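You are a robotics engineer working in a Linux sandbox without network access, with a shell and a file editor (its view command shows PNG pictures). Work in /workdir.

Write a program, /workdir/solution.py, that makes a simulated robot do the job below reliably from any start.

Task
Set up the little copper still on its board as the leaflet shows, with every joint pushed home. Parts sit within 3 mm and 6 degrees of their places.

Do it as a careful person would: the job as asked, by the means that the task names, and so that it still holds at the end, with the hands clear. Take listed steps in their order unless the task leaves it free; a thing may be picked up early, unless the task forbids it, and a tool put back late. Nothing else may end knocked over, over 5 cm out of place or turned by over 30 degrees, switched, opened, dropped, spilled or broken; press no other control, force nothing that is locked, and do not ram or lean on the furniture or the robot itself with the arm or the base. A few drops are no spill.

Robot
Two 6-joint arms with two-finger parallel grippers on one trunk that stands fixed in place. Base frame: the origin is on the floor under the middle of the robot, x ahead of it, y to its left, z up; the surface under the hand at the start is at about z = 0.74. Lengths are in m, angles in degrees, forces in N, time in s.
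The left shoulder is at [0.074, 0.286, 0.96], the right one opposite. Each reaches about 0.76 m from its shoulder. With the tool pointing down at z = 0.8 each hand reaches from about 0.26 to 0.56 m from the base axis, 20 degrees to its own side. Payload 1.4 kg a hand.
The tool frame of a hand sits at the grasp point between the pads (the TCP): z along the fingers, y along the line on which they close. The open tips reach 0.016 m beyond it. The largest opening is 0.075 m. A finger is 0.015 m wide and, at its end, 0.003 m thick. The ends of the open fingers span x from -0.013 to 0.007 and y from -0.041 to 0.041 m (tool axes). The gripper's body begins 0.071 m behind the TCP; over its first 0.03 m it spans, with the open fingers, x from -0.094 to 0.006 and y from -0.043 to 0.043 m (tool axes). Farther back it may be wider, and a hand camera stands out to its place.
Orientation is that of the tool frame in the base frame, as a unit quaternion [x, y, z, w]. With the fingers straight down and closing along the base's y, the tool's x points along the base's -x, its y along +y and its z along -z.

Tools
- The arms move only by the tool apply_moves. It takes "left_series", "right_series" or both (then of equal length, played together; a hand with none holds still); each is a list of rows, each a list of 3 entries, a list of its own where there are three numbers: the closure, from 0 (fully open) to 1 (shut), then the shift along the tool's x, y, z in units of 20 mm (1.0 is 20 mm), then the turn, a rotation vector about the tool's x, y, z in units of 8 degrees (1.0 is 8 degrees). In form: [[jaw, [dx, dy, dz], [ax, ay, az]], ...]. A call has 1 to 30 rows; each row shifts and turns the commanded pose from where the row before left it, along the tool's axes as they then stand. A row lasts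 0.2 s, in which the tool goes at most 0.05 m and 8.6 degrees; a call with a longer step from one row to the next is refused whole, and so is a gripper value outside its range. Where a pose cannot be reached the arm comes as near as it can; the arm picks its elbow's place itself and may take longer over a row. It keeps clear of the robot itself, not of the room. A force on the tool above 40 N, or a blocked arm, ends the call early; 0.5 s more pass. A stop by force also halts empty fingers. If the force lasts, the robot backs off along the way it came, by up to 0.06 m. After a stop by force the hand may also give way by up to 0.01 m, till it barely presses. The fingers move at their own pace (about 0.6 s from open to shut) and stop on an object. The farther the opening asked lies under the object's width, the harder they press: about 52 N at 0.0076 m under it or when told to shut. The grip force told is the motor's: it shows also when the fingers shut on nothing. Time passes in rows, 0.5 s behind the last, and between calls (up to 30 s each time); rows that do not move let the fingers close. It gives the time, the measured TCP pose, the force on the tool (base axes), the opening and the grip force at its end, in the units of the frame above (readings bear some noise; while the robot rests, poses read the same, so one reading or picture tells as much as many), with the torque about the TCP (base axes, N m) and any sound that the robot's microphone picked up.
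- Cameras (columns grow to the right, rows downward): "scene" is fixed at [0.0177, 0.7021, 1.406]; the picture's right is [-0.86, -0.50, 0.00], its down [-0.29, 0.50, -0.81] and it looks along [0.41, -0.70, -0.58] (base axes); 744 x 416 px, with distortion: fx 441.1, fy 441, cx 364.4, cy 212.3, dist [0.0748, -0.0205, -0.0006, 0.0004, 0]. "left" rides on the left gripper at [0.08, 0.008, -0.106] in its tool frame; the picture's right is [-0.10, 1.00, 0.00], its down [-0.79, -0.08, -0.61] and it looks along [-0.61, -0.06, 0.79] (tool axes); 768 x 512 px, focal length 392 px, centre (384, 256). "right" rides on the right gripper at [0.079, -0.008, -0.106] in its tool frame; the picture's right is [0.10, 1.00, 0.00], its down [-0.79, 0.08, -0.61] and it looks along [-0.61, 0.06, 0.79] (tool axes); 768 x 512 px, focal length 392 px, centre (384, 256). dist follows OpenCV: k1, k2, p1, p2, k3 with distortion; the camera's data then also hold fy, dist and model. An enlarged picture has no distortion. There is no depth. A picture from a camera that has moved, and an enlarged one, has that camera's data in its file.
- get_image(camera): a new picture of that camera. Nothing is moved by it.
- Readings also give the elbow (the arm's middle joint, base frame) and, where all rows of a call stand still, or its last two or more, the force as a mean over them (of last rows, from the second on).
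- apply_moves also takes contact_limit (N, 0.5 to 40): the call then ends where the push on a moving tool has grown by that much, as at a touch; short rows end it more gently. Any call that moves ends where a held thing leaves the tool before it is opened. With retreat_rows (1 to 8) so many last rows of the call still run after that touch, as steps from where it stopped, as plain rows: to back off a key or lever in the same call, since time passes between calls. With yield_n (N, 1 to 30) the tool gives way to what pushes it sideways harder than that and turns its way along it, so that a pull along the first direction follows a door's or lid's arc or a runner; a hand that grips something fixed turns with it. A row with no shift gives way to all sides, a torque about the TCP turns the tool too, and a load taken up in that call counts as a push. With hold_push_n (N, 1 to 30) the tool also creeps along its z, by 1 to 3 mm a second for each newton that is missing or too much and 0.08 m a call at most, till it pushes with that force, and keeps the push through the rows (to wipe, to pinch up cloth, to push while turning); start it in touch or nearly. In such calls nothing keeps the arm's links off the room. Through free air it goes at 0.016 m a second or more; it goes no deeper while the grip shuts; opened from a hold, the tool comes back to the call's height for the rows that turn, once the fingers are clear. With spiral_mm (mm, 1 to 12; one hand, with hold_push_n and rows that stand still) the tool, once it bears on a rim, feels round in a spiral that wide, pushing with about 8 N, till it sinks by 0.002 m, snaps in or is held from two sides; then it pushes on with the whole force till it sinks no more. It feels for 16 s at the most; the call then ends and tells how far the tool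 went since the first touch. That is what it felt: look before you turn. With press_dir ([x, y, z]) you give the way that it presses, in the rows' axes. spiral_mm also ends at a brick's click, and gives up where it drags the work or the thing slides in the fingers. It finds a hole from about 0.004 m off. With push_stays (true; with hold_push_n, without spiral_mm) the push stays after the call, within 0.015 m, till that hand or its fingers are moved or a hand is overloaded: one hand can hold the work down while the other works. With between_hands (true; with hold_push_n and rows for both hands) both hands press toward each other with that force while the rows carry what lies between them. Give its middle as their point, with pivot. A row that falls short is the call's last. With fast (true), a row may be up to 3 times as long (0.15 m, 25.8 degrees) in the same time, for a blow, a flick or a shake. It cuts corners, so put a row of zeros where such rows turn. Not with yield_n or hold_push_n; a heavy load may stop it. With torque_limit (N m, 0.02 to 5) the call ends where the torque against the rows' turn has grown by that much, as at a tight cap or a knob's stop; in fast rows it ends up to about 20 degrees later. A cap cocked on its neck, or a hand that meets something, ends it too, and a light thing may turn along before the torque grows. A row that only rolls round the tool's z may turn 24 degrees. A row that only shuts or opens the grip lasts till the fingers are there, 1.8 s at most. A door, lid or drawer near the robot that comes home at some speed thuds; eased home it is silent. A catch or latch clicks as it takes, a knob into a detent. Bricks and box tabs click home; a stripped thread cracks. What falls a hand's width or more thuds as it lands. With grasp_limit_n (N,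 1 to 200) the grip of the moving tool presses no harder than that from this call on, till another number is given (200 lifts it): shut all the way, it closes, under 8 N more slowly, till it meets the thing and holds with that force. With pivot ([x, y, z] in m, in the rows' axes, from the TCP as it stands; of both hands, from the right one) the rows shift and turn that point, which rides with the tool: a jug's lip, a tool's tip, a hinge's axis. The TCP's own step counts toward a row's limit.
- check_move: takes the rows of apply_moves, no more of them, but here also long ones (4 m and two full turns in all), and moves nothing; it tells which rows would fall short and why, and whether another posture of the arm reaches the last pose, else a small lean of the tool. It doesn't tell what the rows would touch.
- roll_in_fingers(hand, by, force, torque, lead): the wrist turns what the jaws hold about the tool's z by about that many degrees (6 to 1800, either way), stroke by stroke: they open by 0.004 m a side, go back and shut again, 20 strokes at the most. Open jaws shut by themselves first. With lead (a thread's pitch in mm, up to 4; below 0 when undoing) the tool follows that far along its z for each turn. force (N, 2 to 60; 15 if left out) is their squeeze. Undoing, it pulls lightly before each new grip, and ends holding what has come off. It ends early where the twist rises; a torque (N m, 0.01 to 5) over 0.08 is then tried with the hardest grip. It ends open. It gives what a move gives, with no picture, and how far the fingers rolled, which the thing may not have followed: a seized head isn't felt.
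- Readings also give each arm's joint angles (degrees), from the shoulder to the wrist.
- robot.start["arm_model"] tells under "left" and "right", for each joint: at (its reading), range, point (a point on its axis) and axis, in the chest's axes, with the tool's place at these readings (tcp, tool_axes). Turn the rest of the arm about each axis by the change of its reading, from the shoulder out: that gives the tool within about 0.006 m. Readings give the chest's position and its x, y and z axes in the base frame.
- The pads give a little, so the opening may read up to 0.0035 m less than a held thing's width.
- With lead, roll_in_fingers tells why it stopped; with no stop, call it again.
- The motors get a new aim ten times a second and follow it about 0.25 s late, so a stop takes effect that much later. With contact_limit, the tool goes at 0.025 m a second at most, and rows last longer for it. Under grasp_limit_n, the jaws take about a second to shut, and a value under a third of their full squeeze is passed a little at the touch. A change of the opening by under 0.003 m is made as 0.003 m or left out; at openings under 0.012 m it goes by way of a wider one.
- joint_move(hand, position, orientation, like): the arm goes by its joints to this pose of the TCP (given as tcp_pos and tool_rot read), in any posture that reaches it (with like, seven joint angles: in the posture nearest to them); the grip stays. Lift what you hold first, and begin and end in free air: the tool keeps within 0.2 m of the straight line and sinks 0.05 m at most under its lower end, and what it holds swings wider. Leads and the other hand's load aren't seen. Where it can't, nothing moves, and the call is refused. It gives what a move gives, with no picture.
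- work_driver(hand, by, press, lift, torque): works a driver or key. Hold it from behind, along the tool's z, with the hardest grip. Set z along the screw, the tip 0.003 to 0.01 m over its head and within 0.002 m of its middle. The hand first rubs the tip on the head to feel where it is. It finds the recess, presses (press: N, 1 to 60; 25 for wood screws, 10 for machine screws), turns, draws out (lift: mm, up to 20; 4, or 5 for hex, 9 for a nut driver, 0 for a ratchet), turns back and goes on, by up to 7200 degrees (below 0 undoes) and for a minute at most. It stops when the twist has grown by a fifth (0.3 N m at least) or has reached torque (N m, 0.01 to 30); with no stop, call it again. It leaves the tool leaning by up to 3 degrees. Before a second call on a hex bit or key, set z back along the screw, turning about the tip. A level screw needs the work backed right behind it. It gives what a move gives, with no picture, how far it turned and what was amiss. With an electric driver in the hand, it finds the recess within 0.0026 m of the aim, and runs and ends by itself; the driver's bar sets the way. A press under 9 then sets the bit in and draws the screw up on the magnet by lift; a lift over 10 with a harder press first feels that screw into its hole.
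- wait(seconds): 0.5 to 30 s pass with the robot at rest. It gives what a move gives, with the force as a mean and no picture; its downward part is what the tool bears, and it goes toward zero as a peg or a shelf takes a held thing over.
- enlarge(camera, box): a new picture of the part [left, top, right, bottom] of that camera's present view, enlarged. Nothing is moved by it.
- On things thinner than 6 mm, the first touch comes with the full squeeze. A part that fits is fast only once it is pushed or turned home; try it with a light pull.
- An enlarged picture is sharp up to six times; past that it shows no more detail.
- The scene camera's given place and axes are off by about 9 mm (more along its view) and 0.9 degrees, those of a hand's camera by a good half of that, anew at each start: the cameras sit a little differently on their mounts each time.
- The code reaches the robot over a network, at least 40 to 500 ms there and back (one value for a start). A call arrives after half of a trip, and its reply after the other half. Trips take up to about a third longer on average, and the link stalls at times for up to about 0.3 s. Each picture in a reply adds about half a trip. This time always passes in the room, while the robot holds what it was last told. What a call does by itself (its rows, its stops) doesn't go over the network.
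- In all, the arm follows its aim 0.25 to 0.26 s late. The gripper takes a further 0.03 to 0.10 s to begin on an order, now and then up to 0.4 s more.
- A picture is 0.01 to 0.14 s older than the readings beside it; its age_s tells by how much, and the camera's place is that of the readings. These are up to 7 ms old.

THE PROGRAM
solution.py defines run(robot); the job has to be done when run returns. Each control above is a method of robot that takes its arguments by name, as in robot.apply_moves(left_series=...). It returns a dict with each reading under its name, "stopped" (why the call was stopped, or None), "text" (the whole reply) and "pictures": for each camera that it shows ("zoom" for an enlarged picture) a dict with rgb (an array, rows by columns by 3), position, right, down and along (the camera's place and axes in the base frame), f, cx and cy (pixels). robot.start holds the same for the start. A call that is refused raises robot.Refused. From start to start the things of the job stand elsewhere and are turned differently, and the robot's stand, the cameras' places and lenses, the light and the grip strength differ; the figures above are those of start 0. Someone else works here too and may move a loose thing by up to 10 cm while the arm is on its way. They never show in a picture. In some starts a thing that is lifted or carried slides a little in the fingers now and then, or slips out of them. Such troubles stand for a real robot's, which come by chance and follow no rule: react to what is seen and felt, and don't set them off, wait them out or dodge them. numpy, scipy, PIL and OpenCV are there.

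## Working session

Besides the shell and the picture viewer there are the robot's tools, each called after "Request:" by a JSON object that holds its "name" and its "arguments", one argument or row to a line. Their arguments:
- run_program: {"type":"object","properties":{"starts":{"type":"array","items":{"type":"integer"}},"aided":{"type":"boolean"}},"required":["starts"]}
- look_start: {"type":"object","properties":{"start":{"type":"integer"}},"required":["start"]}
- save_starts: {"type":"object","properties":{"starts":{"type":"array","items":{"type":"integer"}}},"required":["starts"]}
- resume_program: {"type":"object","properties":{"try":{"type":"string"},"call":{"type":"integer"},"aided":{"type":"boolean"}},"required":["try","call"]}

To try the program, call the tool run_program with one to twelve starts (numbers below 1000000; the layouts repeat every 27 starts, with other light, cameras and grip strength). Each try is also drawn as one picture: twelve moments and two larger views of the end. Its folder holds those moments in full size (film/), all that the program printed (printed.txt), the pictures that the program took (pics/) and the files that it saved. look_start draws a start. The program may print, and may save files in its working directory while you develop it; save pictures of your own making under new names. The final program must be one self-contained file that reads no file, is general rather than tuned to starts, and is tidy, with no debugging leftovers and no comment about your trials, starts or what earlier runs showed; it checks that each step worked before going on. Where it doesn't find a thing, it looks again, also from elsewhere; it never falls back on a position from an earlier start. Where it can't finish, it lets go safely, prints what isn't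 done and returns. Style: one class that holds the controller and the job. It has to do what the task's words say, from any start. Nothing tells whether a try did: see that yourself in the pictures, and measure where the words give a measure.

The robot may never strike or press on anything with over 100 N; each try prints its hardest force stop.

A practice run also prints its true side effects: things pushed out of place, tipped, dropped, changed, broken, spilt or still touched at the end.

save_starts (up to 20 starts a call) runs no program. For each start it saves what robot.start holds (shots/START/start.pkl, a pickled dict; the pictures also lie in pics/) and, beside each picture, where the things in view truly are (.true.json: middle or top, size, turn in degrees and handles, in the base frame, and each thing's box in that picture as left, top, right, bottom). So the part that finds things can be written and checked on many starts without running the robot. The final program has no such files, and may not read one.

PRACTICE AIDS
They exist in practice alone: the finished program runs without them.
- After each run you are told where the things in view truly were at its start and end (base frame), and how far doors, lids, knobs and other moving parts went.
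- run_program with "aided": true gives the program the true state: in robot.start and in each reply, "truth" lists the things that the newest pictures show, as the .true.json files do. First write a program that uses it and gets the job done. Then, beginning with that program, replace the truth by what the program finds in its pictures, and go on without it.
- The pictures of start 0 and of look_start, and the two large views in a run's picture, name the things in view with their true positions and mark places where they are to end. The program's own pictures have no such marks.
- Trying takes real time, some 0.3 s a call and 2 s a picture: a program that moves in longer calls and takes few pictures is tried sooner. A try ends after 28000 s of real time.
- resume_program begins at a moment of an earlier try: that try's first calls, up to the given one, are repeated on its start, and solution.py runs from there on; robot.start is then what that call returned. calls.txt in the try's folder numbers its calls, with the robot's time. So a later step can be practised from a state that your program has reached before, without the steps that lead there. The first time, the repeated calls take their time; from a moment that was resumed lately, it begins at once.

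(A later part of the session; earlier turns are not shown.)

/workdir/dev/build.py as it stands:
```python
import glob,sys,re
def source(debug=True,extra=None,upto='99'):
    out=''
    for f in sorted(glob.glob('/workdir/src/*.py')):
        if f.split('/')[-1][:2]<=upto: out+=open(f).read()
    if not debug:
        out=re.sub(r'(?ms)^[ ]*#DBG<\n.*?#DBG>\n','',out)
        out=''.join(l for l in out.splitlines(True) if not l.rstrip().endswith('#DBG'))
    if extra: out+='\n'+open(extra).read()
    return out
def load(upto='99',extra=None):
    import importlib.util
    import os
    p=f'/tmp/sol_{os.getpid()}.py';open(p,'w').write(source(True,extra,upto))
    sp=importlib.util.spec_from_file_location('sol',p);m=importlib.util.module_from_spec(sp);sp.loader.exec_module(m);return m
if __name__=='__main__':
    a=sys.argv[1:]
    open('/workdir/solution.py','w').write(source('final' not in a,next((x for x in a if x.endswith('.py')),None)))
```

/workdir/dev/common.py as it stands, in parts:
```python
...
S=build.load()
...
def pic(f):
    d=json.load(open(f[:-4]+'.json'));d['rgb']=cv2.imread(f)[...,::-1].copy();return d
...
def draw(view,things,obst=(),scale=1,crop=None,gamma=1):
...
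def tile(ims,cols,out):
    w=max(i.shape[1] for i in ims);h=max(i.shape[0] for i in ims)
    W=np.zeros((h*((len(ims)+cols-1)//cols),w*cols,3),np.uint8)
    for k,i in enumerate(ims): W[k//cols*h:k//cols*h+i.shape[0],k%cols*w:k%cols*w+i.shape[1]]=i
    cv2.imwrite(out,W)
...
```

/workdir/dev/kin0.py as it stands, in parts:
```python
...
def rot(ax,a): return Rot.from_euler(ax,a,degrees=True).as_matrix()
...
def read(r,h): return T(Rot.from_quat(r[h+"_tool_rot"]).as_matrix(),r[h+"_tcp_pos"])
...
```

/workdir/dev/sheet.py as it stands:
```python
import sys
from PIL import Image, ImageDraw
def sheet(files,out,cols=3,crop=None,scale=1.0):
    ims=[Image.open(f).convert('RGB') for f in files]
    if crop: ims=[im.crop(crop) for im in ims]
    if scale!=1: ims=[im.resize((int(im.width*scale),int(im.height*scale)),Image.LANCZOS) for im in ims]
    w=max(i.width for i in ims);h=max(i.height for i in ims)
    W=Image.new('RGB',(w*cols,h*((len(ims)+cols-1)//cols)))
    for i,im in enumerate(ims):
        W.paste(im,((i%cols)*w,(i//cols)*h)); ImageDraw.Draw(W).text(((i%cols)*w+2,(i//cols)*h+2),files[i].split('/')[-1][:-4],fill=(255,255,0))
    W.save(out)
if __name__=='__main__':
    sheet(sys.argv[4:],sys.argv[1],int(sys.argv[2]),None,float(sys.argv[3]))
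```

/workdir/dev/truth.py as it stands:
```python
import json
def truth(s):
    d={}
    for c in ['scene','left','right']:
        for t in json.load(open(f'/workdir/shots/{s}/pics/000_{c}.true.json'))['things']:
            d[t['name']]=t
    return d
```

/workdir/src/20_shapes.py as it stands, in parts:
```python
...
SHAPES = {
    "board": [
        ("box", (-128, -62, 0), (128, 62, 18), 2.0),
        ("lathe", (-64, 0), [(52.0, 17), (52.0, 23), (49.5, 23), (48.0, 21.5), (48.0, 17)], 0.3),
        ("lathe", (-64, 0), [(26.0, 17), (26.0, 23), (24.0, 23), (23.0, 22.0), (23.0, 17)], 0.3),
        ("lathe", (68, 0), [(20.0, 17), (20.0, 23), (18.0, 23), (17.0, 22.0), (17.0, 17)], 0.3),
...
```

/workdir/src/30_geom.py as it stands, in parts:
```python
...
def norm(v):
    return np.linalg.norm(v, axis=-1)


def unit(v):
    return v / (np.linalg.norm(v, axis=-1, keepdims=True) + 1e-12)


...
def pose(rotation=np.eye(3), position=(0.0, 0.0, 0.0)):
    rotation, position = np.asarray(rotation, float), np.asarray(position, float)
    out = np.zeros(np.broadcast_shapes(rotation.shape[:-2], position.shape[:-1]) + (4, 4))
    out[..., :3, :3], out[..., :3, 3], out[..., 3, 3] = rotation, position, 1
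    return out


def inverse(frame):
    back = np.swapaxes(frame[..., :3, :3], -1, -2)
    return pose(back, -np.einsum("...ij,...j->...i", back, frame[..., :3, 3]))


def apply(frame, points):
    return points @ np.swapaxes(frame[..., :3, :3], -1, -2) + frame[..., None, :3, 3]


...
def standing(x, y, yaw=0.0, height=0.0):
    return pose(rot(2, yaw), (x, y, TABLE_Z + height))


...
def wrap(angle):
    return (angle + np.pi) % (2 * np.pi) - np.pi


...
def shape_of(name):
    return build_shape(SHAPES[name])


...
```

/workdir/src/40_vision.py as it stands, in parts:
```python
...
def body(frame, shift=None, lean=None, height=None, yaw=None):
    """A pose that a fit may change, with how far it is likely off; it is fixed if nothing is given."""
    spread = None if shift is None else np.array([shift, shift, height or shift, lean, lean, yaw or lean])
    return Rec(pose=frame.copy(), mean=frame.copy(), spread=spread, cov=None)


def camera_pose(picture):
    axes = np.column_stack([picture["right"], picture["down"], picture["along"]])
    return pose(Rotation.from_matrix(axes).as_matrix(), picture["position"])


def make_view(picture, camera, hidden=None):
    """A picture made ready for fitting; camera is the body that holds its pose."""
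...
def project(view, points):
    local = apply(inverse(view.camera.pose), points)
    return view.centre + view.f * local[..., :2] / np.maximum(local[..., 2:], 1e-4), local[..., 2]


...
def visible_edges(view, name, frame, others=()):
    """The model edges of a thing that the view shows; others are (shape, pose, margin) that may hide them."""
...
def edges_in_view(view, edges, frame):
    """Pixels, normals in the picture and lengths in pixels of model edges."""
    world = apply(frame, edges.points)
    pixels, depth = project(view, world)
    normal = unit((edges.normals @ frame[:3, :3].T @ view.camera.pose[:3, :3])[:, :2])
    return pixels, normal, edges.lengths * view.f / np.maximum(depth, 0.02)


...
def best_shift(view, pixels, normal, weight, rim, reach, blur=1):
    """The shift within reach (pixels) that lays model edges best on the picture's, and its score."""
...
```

Request:
{"name": "run_program", "arguments": {
  "starts": [9],
  "aided": true
}}

```text
start 9: the program ran to its end; ended at 19 s after 16 calls; force stops 0; side effects: none; picture: runs/008_start9/film.png
truly, at the start (base frame, m): still board middle [0.471, 0.024, 0.754], turned 93.0 degrees; spirit burner middle [0.374, 0.258, 0.758], turned -58.0 degrees; iron furnace middle [0.293, 0.142, 0.766], turned 149.0 degrees; copper boiler middle [0.57, 0.45, 0.778], turned 121.0 degrees; herb sieve middle [0.383, 0.46, 0.756], turned 177.0 degrees; copper dome middle [0.417, 0.354, 0.77], turned 118.0 degrees; tasting cup middle [0.469, -0.523, 0.761], turned -150.0 degrees; tub stand middle [0.274, -0.535, 0.772], turned 79.0 degrees; cooling tub middle [0.53, -0.214, 0.778], turned -118.0 degrees; copper worm middle [0.487, -0.342, 0.781], turned 115.0 degrees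; swan neck middle [0.311, -0.329, 0.782], turned 152.0 degrees; thermometer middle [0.397, -0.446, 0.752], turned -57.0 degrees; pipe holder middle [0.311, -0.329, 0.759], turned 152.0 degrees; thermometer holder middle [0.33, -0.425, 0.749], turned -90.0 degrees
truly, at the end (base frame, m): still board middle [0.471, 0.024, 0.754], turned 93.0 degrees; spirit burner middle [0.374, 0.258, 0.758], turned -58.0 degrees; iron furnace middle [0.293, 0.142, 0.766], turned 149.0 degrees; copper boiler middle [0.57, 0.45, 0.778], turned 121.0 degrees; herb sieve middle [0.383, 0.46, 0.756], turned 177.0 degrees; copper dome middle [0.417, 0.354, 0.77], turned 118.0 degrees; tasting cup middle [0.469, -0.523, 0.761], turned -150.0 degrees; tub stand middle [0.274, -0.535, 0.772], turned 79.0 degrees; cooling tub middle [0.53, -0.214, 0.778], turned -118.0 degrees; copper worm middle [0.487, -0.342, 0.781], turned 115.0 degrees; swan neck middle [0.311, -0.329, 0.782], turned 152.0 degrees; thermometer middle [0.397, -0.446, 0.752], turned -57.0 degrees; pipe holder middle [0.311, -0.329, 0.759], turned 152.0 degrees; thermometer holder middle [0.33, -0.425, 0.749], turned -90.0 degrees; leaflet middle [0.721, 0.048, 0.873], turned -87.0 degrees
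```

```bash
cd /workdir; d=$(ls -dt runs/*/ | head -1); echo $d; cat $d/log.txt; python3 dev/sheet.py pics/tmp.png 2 1 $d/pics/*zoom.png; cat $d/pics/*zoom.json | head -c 300
```

```text
runs/008_start9/
0 0 [0.3503, 0.1296, 0.9599] [0.001, 1.0, 0.0, 0.001]
0 1 [0.3501, 0.1303, 0.9596] [0.0, 1.0, 0.0, 0.001]
-90 0 [0.3497, 0.1702, 0.9598] [0.706, 0.708, 0.001, 0.001]
-90 1 [0.3497, 0.1701, 0.9598] [0.707, 0.707, 0.001, 0.001]
90 it found no way there; nothing moved
{"position": [0.3783, -0.3522, 1.0306], "right": [-0.9953, -0.0594, -0.0764], "down": [-0.0756, -0.0147, 0.9971], "along": [-0.0604, 0.9981, 0.01], "f": 715.8, "cx": 384.0, "cy": 274.3, "age_s": 0.121}{"position": [0.3784, -0.3522, 1.0306], "right": [-0.9953, -0.0595, -0.0765], "down": [-0.0758, -0.
```

View /workdir/pics/tmp.png

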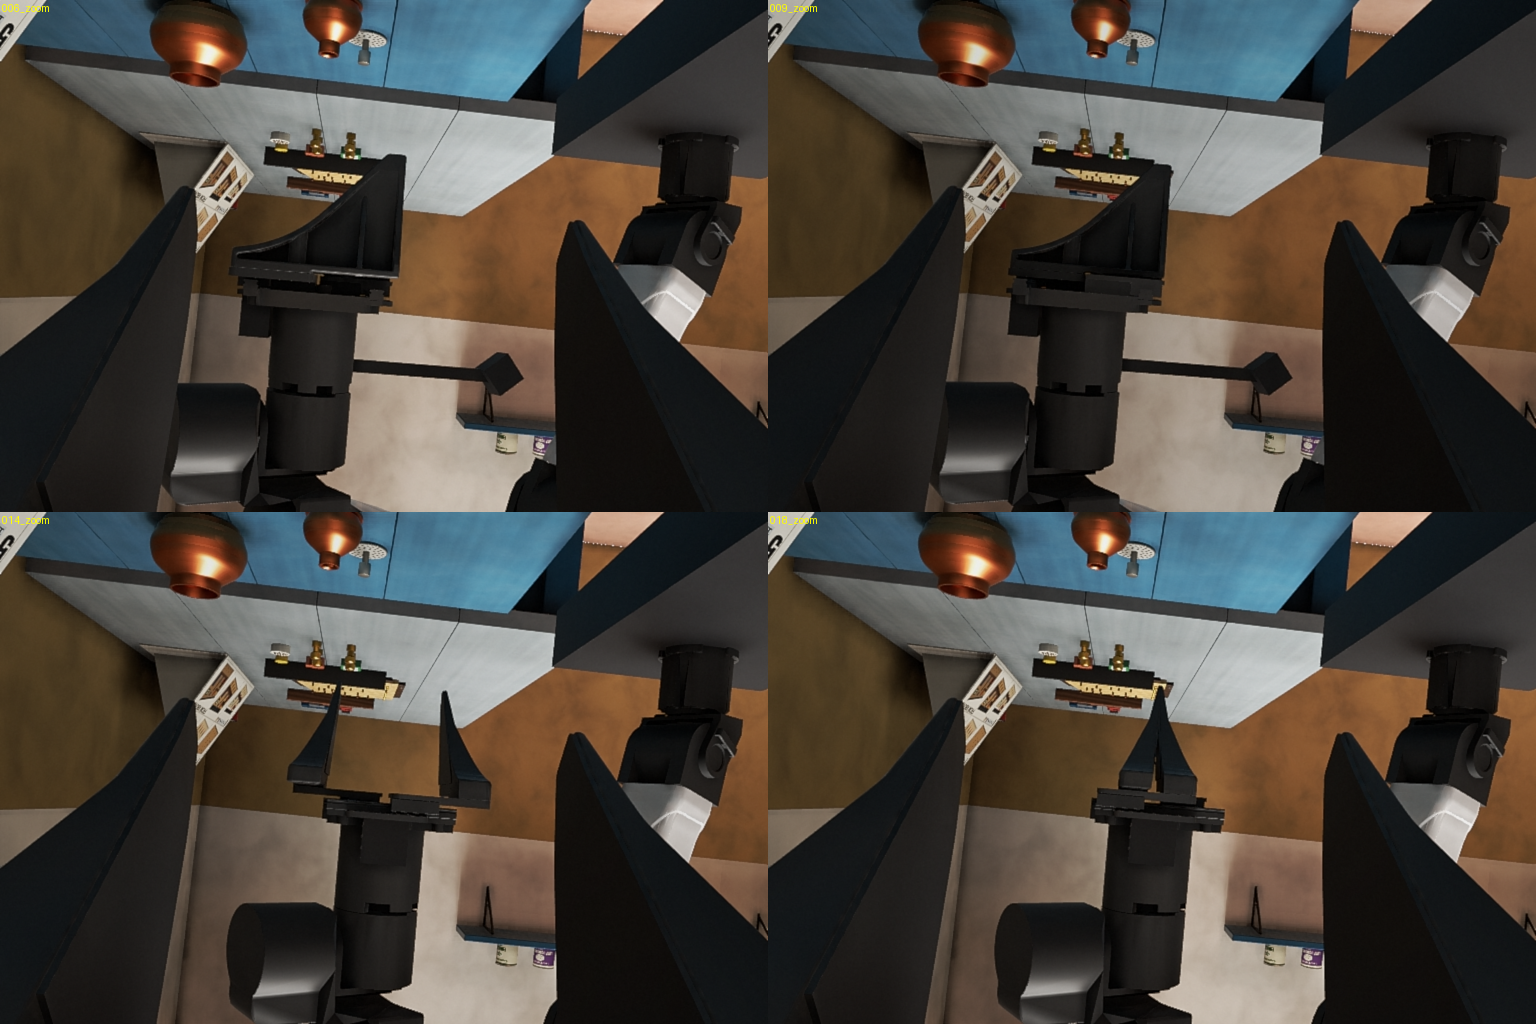

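```bash
cd /workdir; python3 - <<'EOF'
s=open('src/20_shapes.py').read()
s=s.rstrip()[:-1].rstrip()+'''
    "leaflet": [
        ("hull", [(x, y, z) for x in (-210, 210) for y, z in ((-96, 2), (-93, 0), (68, 263), (65, 265))], 0.0)],
    "palm": [
        ("box", (-96, -44, -85), (6, 44, -59), 0.0),
        ("box", (-94, -16, -104), (-70, 16, -85), 0.0),
        ("lathe", (-44, 0), [(0, -196), (30, -196), (30, -85), (0, -85)], 0.0)],
    "lens": [
        ("box", (-15, -12, -127), (75, 12, -115), 0.0),
        ("box", (68, -22, -131), (97, 22, -102), 0.0)],
}

# A finger, in the tool's axes with its pad at y = 0: cross-sections as (z, x back, x front, y inner, y outer).
FINGER = [(16, -9.0, 5.0, 0.0, 3.0), (-2, -22.0, 5.5, 0.3, 7.0), (-22, -40.0, 6.0, 1.0, 13.0),
          (-36, -60.0, 6.0, 1.5, 19.0), (-46, -97.0, 6.0, 2.0, 24.0), (-59, -98.0, 6.0, 2.0, 26.0)]
for _name, _sign in (("finger+", 1), ("finger-", -1)):
    SHAPES[_name] = [("hull", [(x, _sign * y, s[0]) for s in pair for x in s[1:3] for y in s[3:5]], 0.0)
                     for pair in zip(FINGER, FINGER[1:])]
'''
open('src/20_shapes.py','w').write(s)
EOF
cat > dev/t_finger.py <<'EOF'
from common import *
ims=[]
for f,h,w in (('shots/0/pics/000_left.png','left',.0749),('runs/007_start9/pics/230_right.png','right',0),('runs/007_start9/pics/082_left.png','left',.0128),('shots/5/pics/000_right.png','right',.0749)):
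    p=pic('/workdir/'+f);st=pickle.load(open('/workdir/shots/0/start.pkl','rb'))
    tool=S.pose(S.Rotation.from_quat(st[h+'_tool_rot']).as_matrix(),st[h+'_tcp_pos'])
    m=S.inverse(tool)@S.camera_pose(st['pictures'][h]);print(np.round(m*1000,1))
    v=S.make_view(p,S.body(m));th={'finger+':S.body(S.pose(position=(0,w/2,0))),'finger-':S.body(S.pose(position=(0,-w/2,0))),'palm':S.body(np.eye(4))}
    ims.append(draw(v,th,scale=1.3,gamma=.5)[230:])
tile(ims,2,'/workdir/pics/tmp.png')
EOF
python3 dev/t_finger.py | head -8
```

```text
[[ -96.3 -787.4 -608.9   79.2]
 [ 995.4  -76.   -59.2    7.8]
 [   0.3 -611.7  791.1 -106.1]
 [   0.     0.     0.  1000. ]]
[[  98.5 -787.4 -608.6   79.7]
 [ 995.1   79.    58.9   -7.3]
 [   1.8 -611.4  791.3 -106.4]
 [   0.     0.     0.  1000. ]]
```

View /workdir/pics/tmp.png

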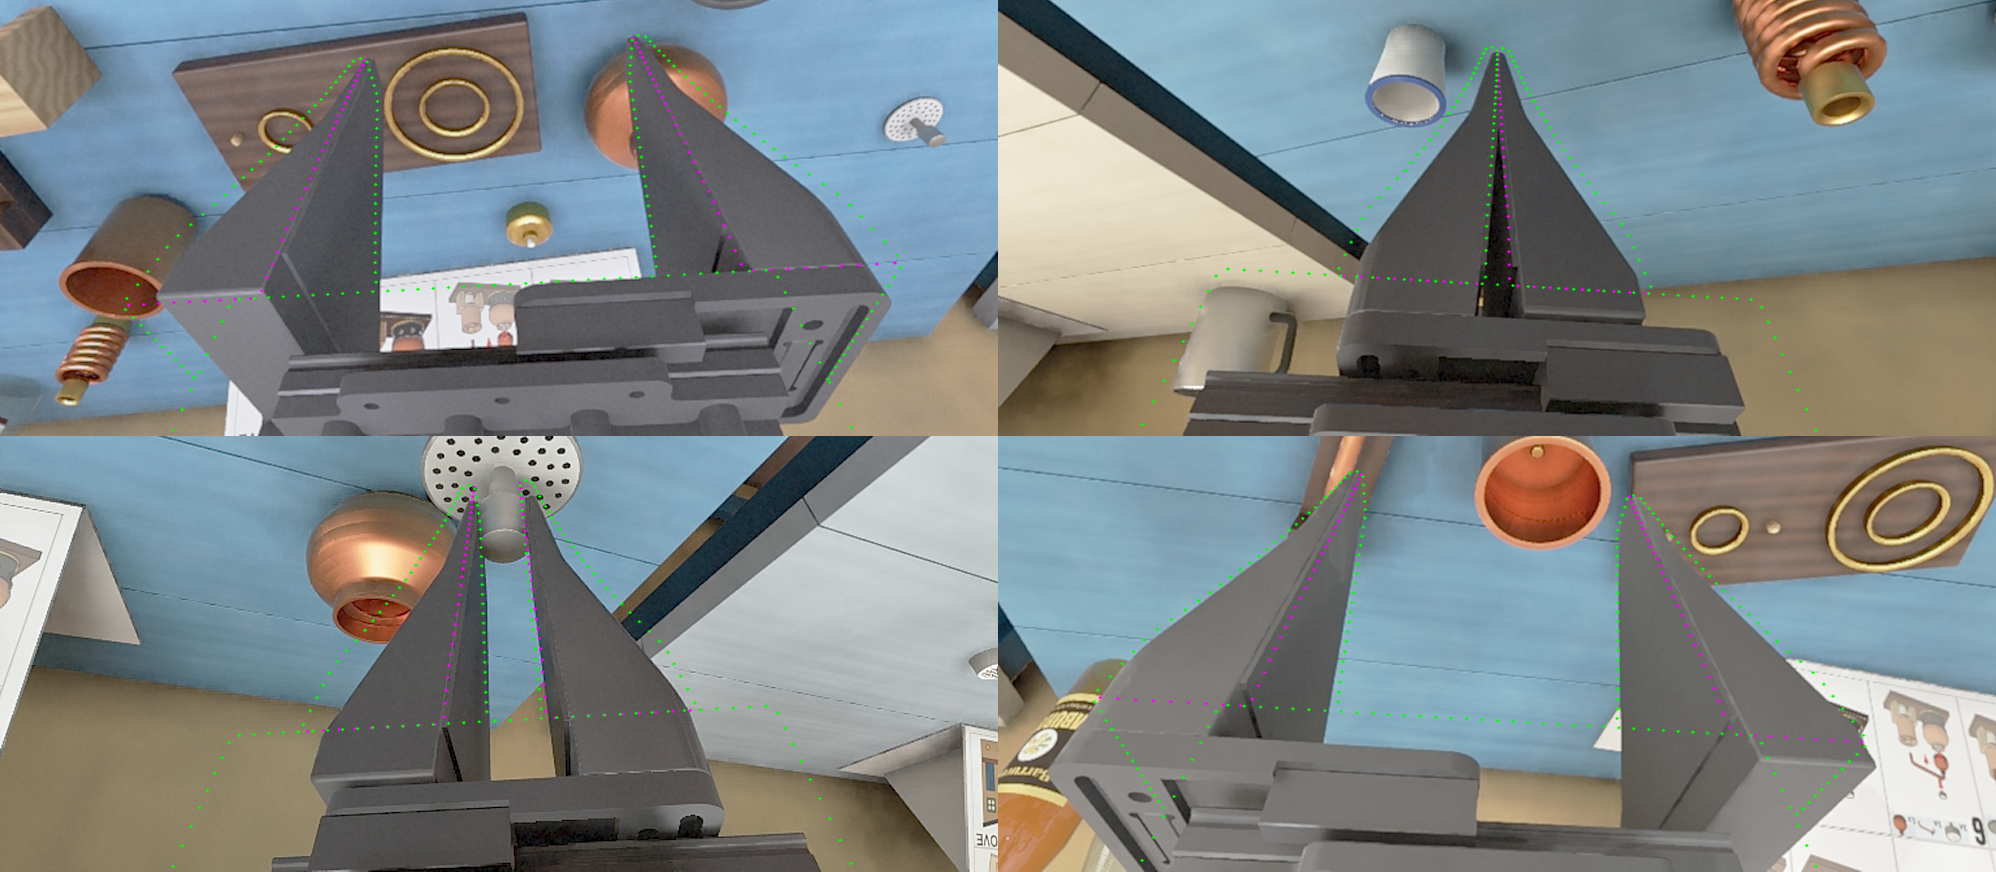

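```bash
cd /workdir; cat > src/50_arm.py <<'EOF'


# ---------------------------------------------------------------- arms

SIDE = {"left": 1, "right": -1}
OTHER = {"left": "right", "right": "left"}
JOINT_LOW = np.array([-148, -88, 2, -88, 2, -118]) * DEG
JOINT_HIGH = np.array([173, 118, 175, 88, 178, 118]) * DEG
UPPER_ARM, FOREARM, ELBOW_SET = 0.264, np.hypot(0.245, 0.06), np.arctan2(0.06, 0.245)
WRIST_LINK = 0.074
WRIST_TO_TCP = np.array([0.044, 0.0, 0.1663])
TOOL_AHEAD = np.array([[0.0, 0, 1], [0, 1, 0], [-1, 0, 0]])
FULL_OPENING = 0.075


def arm_foot(hand):
    return np.array([0.06, 0.3 * SIDE[hand], 0.96])


def bearing(hand, point):
    """Direction and distance of a point, in plan, from the foot of an arm."""
    offset = np.asarray(point)[..., :2] - arm_foot(hand)[:2]
    return np.arctan2(offset[..., 1], offset[..., 0]), norm(offset)


def tool_axes(heading, tilt, roll=0.0):
    """The tool leaning by tilt from straight down, its fingers toward heading."""
    return rot(2, heading) @ rot(1, np.pi / 2 - tilt) @ TOOL_AHEAD @ rot(2, roll)


def forward(hand, q):
    """The tool's pose, and the places of shoulder, elbow, forearm end and wrist, for joint angles q."""
    side = SIDE[hand]
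    plane = rot(2, -side * q[..., 0])
    fore = q[..., 1] + q[..., 2] - ELBOW_SET
    pitch = q[..., 1] + q[..., 2] + q[..., 3] - np.pi / 2
    joints = [arm_foot(hand) + 0.02 * plane[..., 0]]
    for length, angle in ((UPPER_ARM, q[..., 1]), (FOREARM, fore), (WRIST_LINK, pitch + np.pi / 2)):
        joints.append(joints[-1] + length * (np.sin(angle)[..., None] * plane[..., 0] + np.cos(angle)[..., None] * UP))
    axes = plane @ rot(1, pitch) @ rot(2, side * (q[..., 4] - np.pi / 2)) @ rot(0, -side * q[..., 5]) @ TOOL_AHEAD
    return pose(axes, joints[-1] + axes @ WRIST_TO_TCP), np.stack(joints, -2)


def backward(hand, tool):
    """Joint angles for tool poses, and the room (radians) left to the nearest limit; below 0 is out of reach."""
    side = SIDE[hand]
    wrist = tool[..., :3, 3] - tool[..., :3, :3] @ WRIST_TO_TCP - arm_foot(hand)
    heading = np.arctan2(wrist[..., 1], wrist[..., 0])
    a = rot(2, -heading) @ tool[..., :3, :3] @ TOOL_AHEAD.T
    pitch = wrap(np.arctan2(-a[..., 2, 0], a[..., 0, 0]) - np.pi / 2) + np.pi / 2
    sway, roll = np.arcsin(np.clip(a[..., 1, 0], -1, 1)), np.arctan2(-a[..., 1, 2], a[..., 1, 1])
    x = norm(wrist[..., :2]) - 0.02 - WRIST_LINK * np.cos(pitch)
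    z = wrist[..., 2] + WRIST_LINK * np.sin(pitch)
    cos = (x * x + z * z - UPPER_ARM ** 2 - FOREARM ** 2) / (2 * UPPER_ARM * FOREARM)
    bend = np.arccos(np.clip(cos, -1, 1))
    upper = np.arctan2(x, z) - np.arctan2(FOREARM * np.sin(bend), UPPER_ARM + FOREARM * np.cos(bend))
    elbow = bend + ELBOW_SET
    q = np.stack([-side * heading, upper, elbow, pitch - upper - elbow + np.pi / 2, np.pi / 2 + side * sway, -side * roll], -1)
    room = np.minimum(q - JOINT_LOW, JOINT_HIGH - q).min(-1)
    room = np.minimum(room, np.minimum(bend / 3, (70 * DEG - abs(sway))))
    room = np.minimum(room, (norm(wrist[..., :2]) - 0.05) * 5)
    return q, np.where(abs(cos) < 1, room, -1.0)


def hand_pieces(tool, opening):
    """The hand as (shape name, pose) pairs."""
    return [("finger+", tool @ pose(position=(0, opening / 2, 0))), ("finger-", tool @ pose(position=(0, -opening / 2, 0))),
            ("palm", tool), ("lens", tool)]


def hand_mask(view, mount, opening, margin):
    """The pixels of a hand camera's view that its own hand covers."""
    mask = np.zeros(view.size[::-1], np.uint8)
    for name, frame in hand_pieces(inverse(mount), opening)[:3]:
        for piece in SHAPES[name][:1 if name == "palm" else None]:
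            corners = np.array(piece[1] if piece[0] == "hull" else [
                (x, y, z) for x in (-96, 6) for y in (-64, 64) for z in (-85, -60)], float)
            local = apply(frame, corners * MM)
            pixels = view.centre + view.f * local[:, :2] / np.maximum(local[:, 2:], 0.01)
            cv2.fillConvexPoly(mask, cv2.convexHull(np.int32(np.clip(pixels, -9000, 9000))), 1)
    return np.uint8(cv2.distanceTransform(1 - mask, cv2.DIST_L2, 3) <= margin * view.f / 0.11)
EOF
cat > dev/collect.py <<'EOF'
NAMES={'still board':'board','spirit burner':'burner','iron furnace':'furnace','copper boiler':'boiler','herb sieve':'sieve','copper dome':'dome','tasting cup':'cup','tub stand':'stand','cooling tub':'tub','copper worm':'worm','swan neck':'neck','thermometer':'thermometer','pipe holder':'pipe holder','thermometer holder':'block'}
def run(robot):
    import pickle
    rd=lambda r,h: pose(Rotation.from_quat(r[h+"_tool_rot"]).as_matrix(),r[h+"_tcp_pos"])
    things={}
    for t in robot.start["truth"]:
        if t["name"] in NAMES: things[NAMES[t["name"]]]=body(standing(*t["centre"][:2],t["yaw"]*DEG,t["foot_top_z"][0]-.74))
    rng=np.random.default_rng(int(1e4*abs(things["board"].pose[0,3])))
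    out=[]
    def jm(h,M): return robot.joint_move(hand=h,position=list(M[:3,3]),orientation=list(Rotation.from_matrix(M[:3,:3]).as_quat()))
    for h,s in SIDE.items():
        mount=inverse(rd(robot.start,h))@camera_pose(robot.start["pictures"][h])
        jm(OTHER[h],pose(tool_axes(-s*40*DEG,20*DEG),(.3,-s*.5,1.0)))
        names=[n for n,b in things.items() if s*b.pose[1,3]>-.05 and n not in("block","pipe holder")]+["board"]
        for k in range(22):
            n=names[k%len(names)];c=apply(things[n].pose,shape_of(n).middle[None])[0]
            for tries in range(3000):
                az=bearing(h,c)[0]+rng.uniform(-1,1);R=tool_axes(az,rng.uniform(-25,55)*DEG,rng.uniform(-.4,.4))
                ray=R@mount[:3,:3]@unit(np.array([rng.uniform(-.3,.3),rng.uniform(-.45,-.2),1]))
                eye=c-ray*rng.uniform(.2,.42);M=pose(R,eye-R@mount[:3,3])
                q,room=backward(h,M)
                if room>.1 and M[2,3]>.9 and eye[2]>.91 and M[0,3]<.5 and eye[0]>.22 and M[0,3]>.24 and s*M[1,3]>-.15 and abs(q[0])<1.2: break
            else: continue
            try: jm(h,M)
            except robot.Refused as e: continue
            r=robot.apply_moves(**{h+"_series":[[0,[0,0,0],[0,0,0]]]*3})
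            p=robot.get_image(camera=h)["pictures"][h]
            cam=body(camera_pose(p),.01,.05);v=make_view(p,cam);v.hidden=hand_mask(v,mount,.075,.004)
            E=[visible_edges(v,m,b.pose) for m,b in things.items()]
            P=[edges_in_view(v,e,things[e.name].pose)+(e.trust,e.rim) for e in E if len(e.index)]
            px,nm,l,tr,rim=[np.concatenate(a) for a in zip(*P)]
            sh,sc=best_shift(v,px,nm,l*tr,rim,50,4)
            u=project(v,c[None])[0][0]+sh;rad=max(43,1.15*v.f*shape_of(n).radius/norm(c-eye))
            z=robot.enlarge(camera=h,box=[int(x) for x in np.clip([u[0]-rad,u[1]-rad,u[0]+rad,u[1]+rad],0,[768,512,768,512])])["pictures"]["zoom"]
            out.append(dict(hand=h,name=n,tool=rd(r,h),q=r[h+"_joint angles"],force=r[h+"_contact_force"],pic=p,zoom=z,mount=mount))
    pickle.dump((out,{n:b.pose for n,b in things.items()}),open("data.pkl","wb"))
EOF
python3 dev/build.py dev/collect.py; python3 - <<'EOF'
import sys; sys.path.insert(0,'dev')
from common import *
for s in (0,5):
  st=pickle.load(open(f'shots/{s}/start.pkl','rb'))
  for h in S.SIDE:
    q=np.radians(np.delete(st[h+'_joint angles'],2));M,J=S.forward(h,q);print(M[:3,3]*1e3-np.array(st[h+'_tcp_pos'])*1e3,J[1]-st[h+'_elbow'],np.degrees(S.backward(h,M)[0]-q))
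    tool=S.pose(S.Rotation.from_quat(st[h+'_tool_rot']).as_matrix(),st[h+'_tcp_pos']);print((S.inverse(tool)@S.camera_pose(st['pictures'][h]))[:3].ravel()*1000)
EOF
```

```text
[-0.37 -0.03  0.21] [0. 0. 0.] [ 0.  0.  0. -0.  0.  0.]
[ -96.29 -787.4  -608.87   79.23  995.35  -75.97  -59.17    7.83    0.33 -611.74  791.06 -106.07]
[ 0.04  0.04 -0.16] [ 0. -0.  0.] [ 0. -0.  0.  0.  0.  0.]
[  98.52 -787.35 -608.58   79.7   995.13   79.03   58.86   -7.27    1.75 -611.42  791.3  -106.43]
[-0.36 -0.19 -0.3 ] [-0.  0. -0.] [-0.  0. -0.  0.  0. -0.]
[ -97.21 -786.57 -609.8    80.11  995.26  -75.43  -61.36    7.27    2.27 -612.88  790.18 -105.77]
[ 0.08 -0.06 -0.06] [ 0.  0. -0.] [ 0.  0. -0.  0.  0.  0.]
[  99.76 -786.66 -609.27   78.69  995.01   81.01   58.32   -8.27    3.48 -612.05  790.81 -106.39]
```

Request:
{"name": "run_program", "arguments": {
  "starts": [9,5,15],
  "aided": true
}}

```text
start 9: the program ran to its end; ended at 156 s after 178 calls; force stops 0; side effects: none; picture: runs/009_start9/film.png
truly, at the start (base frame, m): still board middle [0.471, 0.024, 0.754], turned 93.0 degrees; spirit burner middle [0.374, 0.258, 0.758], turned -58.0 degrees; iron furnace middle [0.293, 0.142, 0.766], turned 149.0 degrees; copper boiler middle [0.57, 0.45, 0.778], turned 121.0 degrees; herb sieve middle [0.383, 0.46, 0.756], turned 177.0 degrees; copper dome middle [0.417, 0.354, 0.77], turned 118.0 degrees; tasting cup middle [0.469, -0.523, 0.761], turned -150.0 degrees; tub stand middle [0.274, -0.535, 0.772], turned 79.0 degrees; cooling tub middle [0.53, -0.214, 0.778], turned -118.0 degrees; copper worm middle [0.487, -0.342, 0.781], turned 115.0 degrees; swan neck middle [0.311, -0.329, 0.782], turned 152.0 degrees; thermometer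 middle [0.397, -0.446, 0.752], turned -57.0 degrees; pipe holder middle [0.311, -0.329, 0.759], turned 152.0 degrees; thermometer holder middle [0.33, -0.425, 0.749], turned -90.0 degrees
truly, at the end (base frame, m): still board middle [0.471, 0.024, 0.754], turned 93.0 degrees; spirit burner middle [0.374, 0.258, 0.758], turned -58.0 degrees; iron furnace middle [0.293, 0.142, 0.766], turned 149.0 degrees; copper boiler middle [0.57, 0.45, 0.778], turned 121.0 degrees; herb sieve middle [0.383, 0.46, 0.756], turned 177.0 degrees; copper dome middle [0.417, 0.354, 0.77], turned 118.0 degrees; tasting cup middle [0.469, -0.523, 0.761], turned -150.0 degrees; tub stand middle [0.274, -0.535, 0.772], turned 79.0 degrees; cooling tub middle [0.53, -0.214, 0.778], turned -118.0 degrees; copper worm middle [0.487, -0.342, 0.781], turned 115.0 degrees; swan neck middle [0.311, -0.329, 0.782], turned 152.0 degrees; thermometer middle [0.397, -0.446, 0.752], turned -57.0 degrees; thermometer holder middle [0.33, -0.425, 0.749], turned -90.0 degrees; pipe holder middle [0.311, -0.329, 0.759], turned 152.0 degrees

start 5: the program ran to its end; ended at 135 s after 178 calls; force stops 0; side effects: none; picture: runs/009_start5/film.png
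truly, at the start (base frame, m): still board middle [0.43, -0.038, 0.754], turned -75.0 degrees; spirit burner middle [0.216, -0.014, 0.758], turned -88.0 degrees; iron furnace middle [0.297, 0.289, 0.766], turned 166.0 degrees; copper boiler middle [0.417, 0.506, 0.778], turned -78.0 degrees; herb sieve middle [0.399, 0.179, 0.756], turned 20.0 degrees; copper dome middle [0.435, 0.329, 0.77], turned 55.0 degrees; tasting cup middle [0.374, -0.519, 0.761], turned 75.0 degrees; tub stand middle [0.238, -0.297, 0.772], turned -97.0 degrees; cooling tub middle [0.404, -0.244, 0.778], turned 101.0 degrees; copper worm middle [0.292, -0.488, 0.781], turned 160.0 degrees; swan neck middle [0.44, -0.373, 0.782], turned 162.0 degrees; thermometer middle [0.205, -0.197, 0.752], turned 62.0 degrees; thermometer holder middle [0.28, -0.425, 0.749], turned -90.0 degrees; pipe holder middle [0.441, -0.373, 0.759], turned 162.0 degrees
truly, at the end (base frame, m): still board middle [0.43, -0.038, 0.754], turned -75.0 degrees; spirit burner middle [0.216, -0.014, 0.758], turned -88.0 degrees; iron furnace middle [0.297, 0.289, 0.766], turned 166.0 degrees; copper boiler middle [0.417, 0.506, 0.778], turned -78.0 degrees; herb sieve middle [0.399, 0.179, 0.756], turned 20.0 degrees; copper dome middle [0.435, 0.329, 0.77], turned 55.0 degrees; tasting cup middle [0.374, -0.519, 0.761], turned 75.0 degrees; tub stand middle [0.238, -0.297, 0.772], turned -97.0 degrees; cooling tub middle [0.404, -0.244, 0.778], turned 101.0 degrees; copper worm middle [0.292, -0.488, 0.781], turned 160.0 degrees; swan neck middle [0.44, -0.373, 0.782], turned 162.0 degrees; thermometer middle [0.205, -0.197, 0.752], turned 62.0 degrees; thermometer holder middle [0.28, -0.425, 0.749], turned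 -90.0 degrees; pipe holder middle [0.441, -0.373, 0.759], turned 162.0 degrees

start 15: the program ran to its end; ended at 120 s after 178 calls; force stops 0; side effects: none; picture: runs/009_start15/film.png
truly, at the start (base frame, m): still board middle [0.475, 0.03, 0.754], turned -90.0 degrees; spirit burner middle [0.501, 0.444, 0.758], turned -22.0 degrees; iron furnace middle [0.396, 0.305, 0.766], turned -14.0 degrees; copper boiler middle [0.556, 0.231, 0.778], turned 180.0 degrees; herb sieve middle [0.37, 0.455, 0.756], turned -171.0 degrees; copper dome middle [0.523, 0.538, 0.77], turned 0.0 degrees; tasting cup middle [0.316, -0.25, 0.761], turned -102.0 degrees; tub stand middle [0.315, 0.15, 0.772], turned -96.0 degrees; cooling tub middle [0.607, -0.075, 0.778], turned 164.0 degrees; copper worm middle [0.478, -0.344, 0.781], turned 39.0 degrees; swan neck middle [0.462, -0.253, 0.782], turned -171.0 degrees; thermometer middle [0.333, -0.052, 0.752], turned -136.0 degrees; pipe holder middle [0.463, -0.253, 0.759], turned -171.0 degrees; thermometer holder middle [0.38, -0.375, 0.749], turned -90.0 degrees
truly, at the end (base frame, m): still board middle [0.475, 0.03, 0.754], turned -90.0 degrees; spirit burner middle [0.501, 0.444, 0.758], turned -22.0 degrees; iron furnace middle [0.396, 0.305, 0.766], turned -14.0 degrees; copper boiler middle [0.556, 0.231, 0.778], turned 180.0 degrees; herb sieve middle [0.37, 0.455, 0.756], turned -171.0 degrees; copper dome middle [0.523, 0.538, 0.77], turned 0.0 degrees; tasting cup middle [0.316, -0.25, 0.761], turned -102.0 degrees; tub stand middle [0.315, 0.15, 0.772], turned -96.0 degrees; cooling tub middle [0.607, -0.075, 0.778], turned 164.0 degrees; copper worm middle [0.478, -0.344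, 0.781], turned 39.0 degrees; swan neck middle [0.462, -0.253, 0.782], turned -171.0 degrees; thermometer middle [0.333, -0.052, 0.752], turned -136.0 degrees; pipe holder middle [0.463, -0.253, 0.759], turned -171.0 degrees; thermometer holder middle [0.38, -0.375, 0.749], turned -90.0 degrees
```

```bash
cd /workdir; ls -dt runs/*/ | head -3; df -h /workdir | tail -1; du -sh runs
```

```text
runs/009_start5/
runs/009_start9/
runs/009_start15/
/dev/vda        252G  2.0G   80G   3% /
537M	runs
```

```bash
cd /workdir && ls -la . src dev runs && wc -l src/*.py dev/*.py
```

```text
.:
total 68
drwxr-xr-x  8 agent agent  4096 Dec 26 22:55 .
drwxr-xr-x 22 root  root   4096 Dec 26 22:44 ..
drwxr-xr-x  2 agent agent  4096 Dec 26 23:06 dev
drwxr-xr-x  2 agent agent  4096 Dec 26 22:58 pics
drwxr-xr-x 15 agent agent  4096 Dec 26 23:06 runs
drwxr-xr-x 22 agent agent  4096 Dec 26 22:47 shots
-rw-r--r--  1 agent agent 35611 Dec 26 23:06 solution.py
drwxr-xr-x  2 agent agent  4096 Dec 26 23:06 src
drwxr-xr-x  3 agent agent  4096 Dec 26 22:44 start0

dev:
total 56
drwxr-xr-x 2 agent agent 4096 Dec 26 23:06 .
drwxr-xr-x 8 agent agent 4096 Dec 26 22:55 ..
-rw-r--r-- 1 agent agent  846 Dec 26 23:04 build.py
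-rw-r--r-- 1 agent agent 2819 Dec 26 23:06 collect.py
-rw-r--r-- 1 agent agent 2302 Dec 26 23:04 common.py
-rw-r--r-- 1 agent agent 2348 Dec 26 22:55 kin0.py
-rw-r--r-- 1 agent agent  583 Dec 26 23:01 ortho.py
-rw-r--r-- 1 agent agent 1652 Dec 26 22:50 plot_layouts.py
-rw-r--r-- 1 agent agent  715 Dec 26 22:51 sheet.py
-rw-r--r-- 1 agent agent  614 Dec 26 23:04 show_hand.py
-rw-r--r-- 1 agent agent 2072 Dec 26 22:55 show_parts.py
-rw-r--r-- 1 agent agent  720 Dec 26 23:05 t_finger.py
-rw-r--r-- 1 agent agent 1037 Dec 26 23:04 t_scene.py
-rw-r--r-- 1 agent agent  204 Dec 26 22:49 truth.py

runs:
total 60
drwxr-xr-x 15 agent agent 4096 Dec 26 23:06 .
drwxr-xr-x  8 agent agent 4096 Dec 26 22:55 ..
drwxr-xr-x  3 agent agent 4096 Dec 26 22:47 002_start1
drwxr-xr-x  4 agent agent 4096 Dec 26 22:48 003_start0
drwxr-xr-x  4 agent agent 4096 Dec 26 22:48 004_start0
drwxr-xr-x  4 agent agent 4096 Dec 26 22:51 005_start0
drwxr-xr-x  4 agent agent 4096 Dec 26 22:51 005_start11
drwxr-xr-x  4 agent agent 4096 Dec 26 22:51 005_start16
drwxr-xr-x  4 agent agent 4096 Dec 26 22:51 005_start5
drwxr-xr-x  4 agent agent 4096 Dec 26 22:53 006_start0
drwxr-xr-x  4 agent agent 4096 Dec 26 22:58 007_start9
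drwxr-xr-x  4 agent agent 4096 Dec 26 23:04 008_start9
drwxr-xr-x  4 agent agent 4096 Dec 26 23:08 009_start15
drwxr-xr-x  4 agent agent 4096 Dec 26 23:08 009_start5
drwxr-xr-x  4 agent agent 4096 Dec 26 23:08 009_start9

src:
total 52
drwxr-xr-x 2 agent agent  4096 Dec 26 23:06 .
drwxr-xr-x 8 agent agent  4096 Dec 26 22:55 ..
-rw-r--r-- 1 agent agent   593 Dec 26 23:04 10_head.py
-rw-r--r-- 1 agent agent  4291 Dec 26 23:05 20_shapes.py
-rw-r--r-- 1 agent agent 12006 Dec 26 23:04 30_geom.py
-rw-r--r-- 1 agent agent 11800 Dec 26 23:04 40_vision.py
-rw-r--r-- 1 agent agent  4101 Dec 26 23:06 50_arm.py
   18 src/10_head.py
   64 src/20_shapes.py
  271 src/30_geom.py
  213 src/40_vision.py
   81 src/50_arm.py
   18 dev/build.py
   36 dev/collect.py
   39 dev/common.py
   46 dev/kin0.py
    9 dev/ortho.py
   27 dev/plot_layouts.py
   13 dev/sheet.py
   13 dev/show_hand.py
   34 dev/show_parts.py
    9 dev/t_finger.py
   19 dev/t_scene.py
    7 dev/truth.py
  917 total
```

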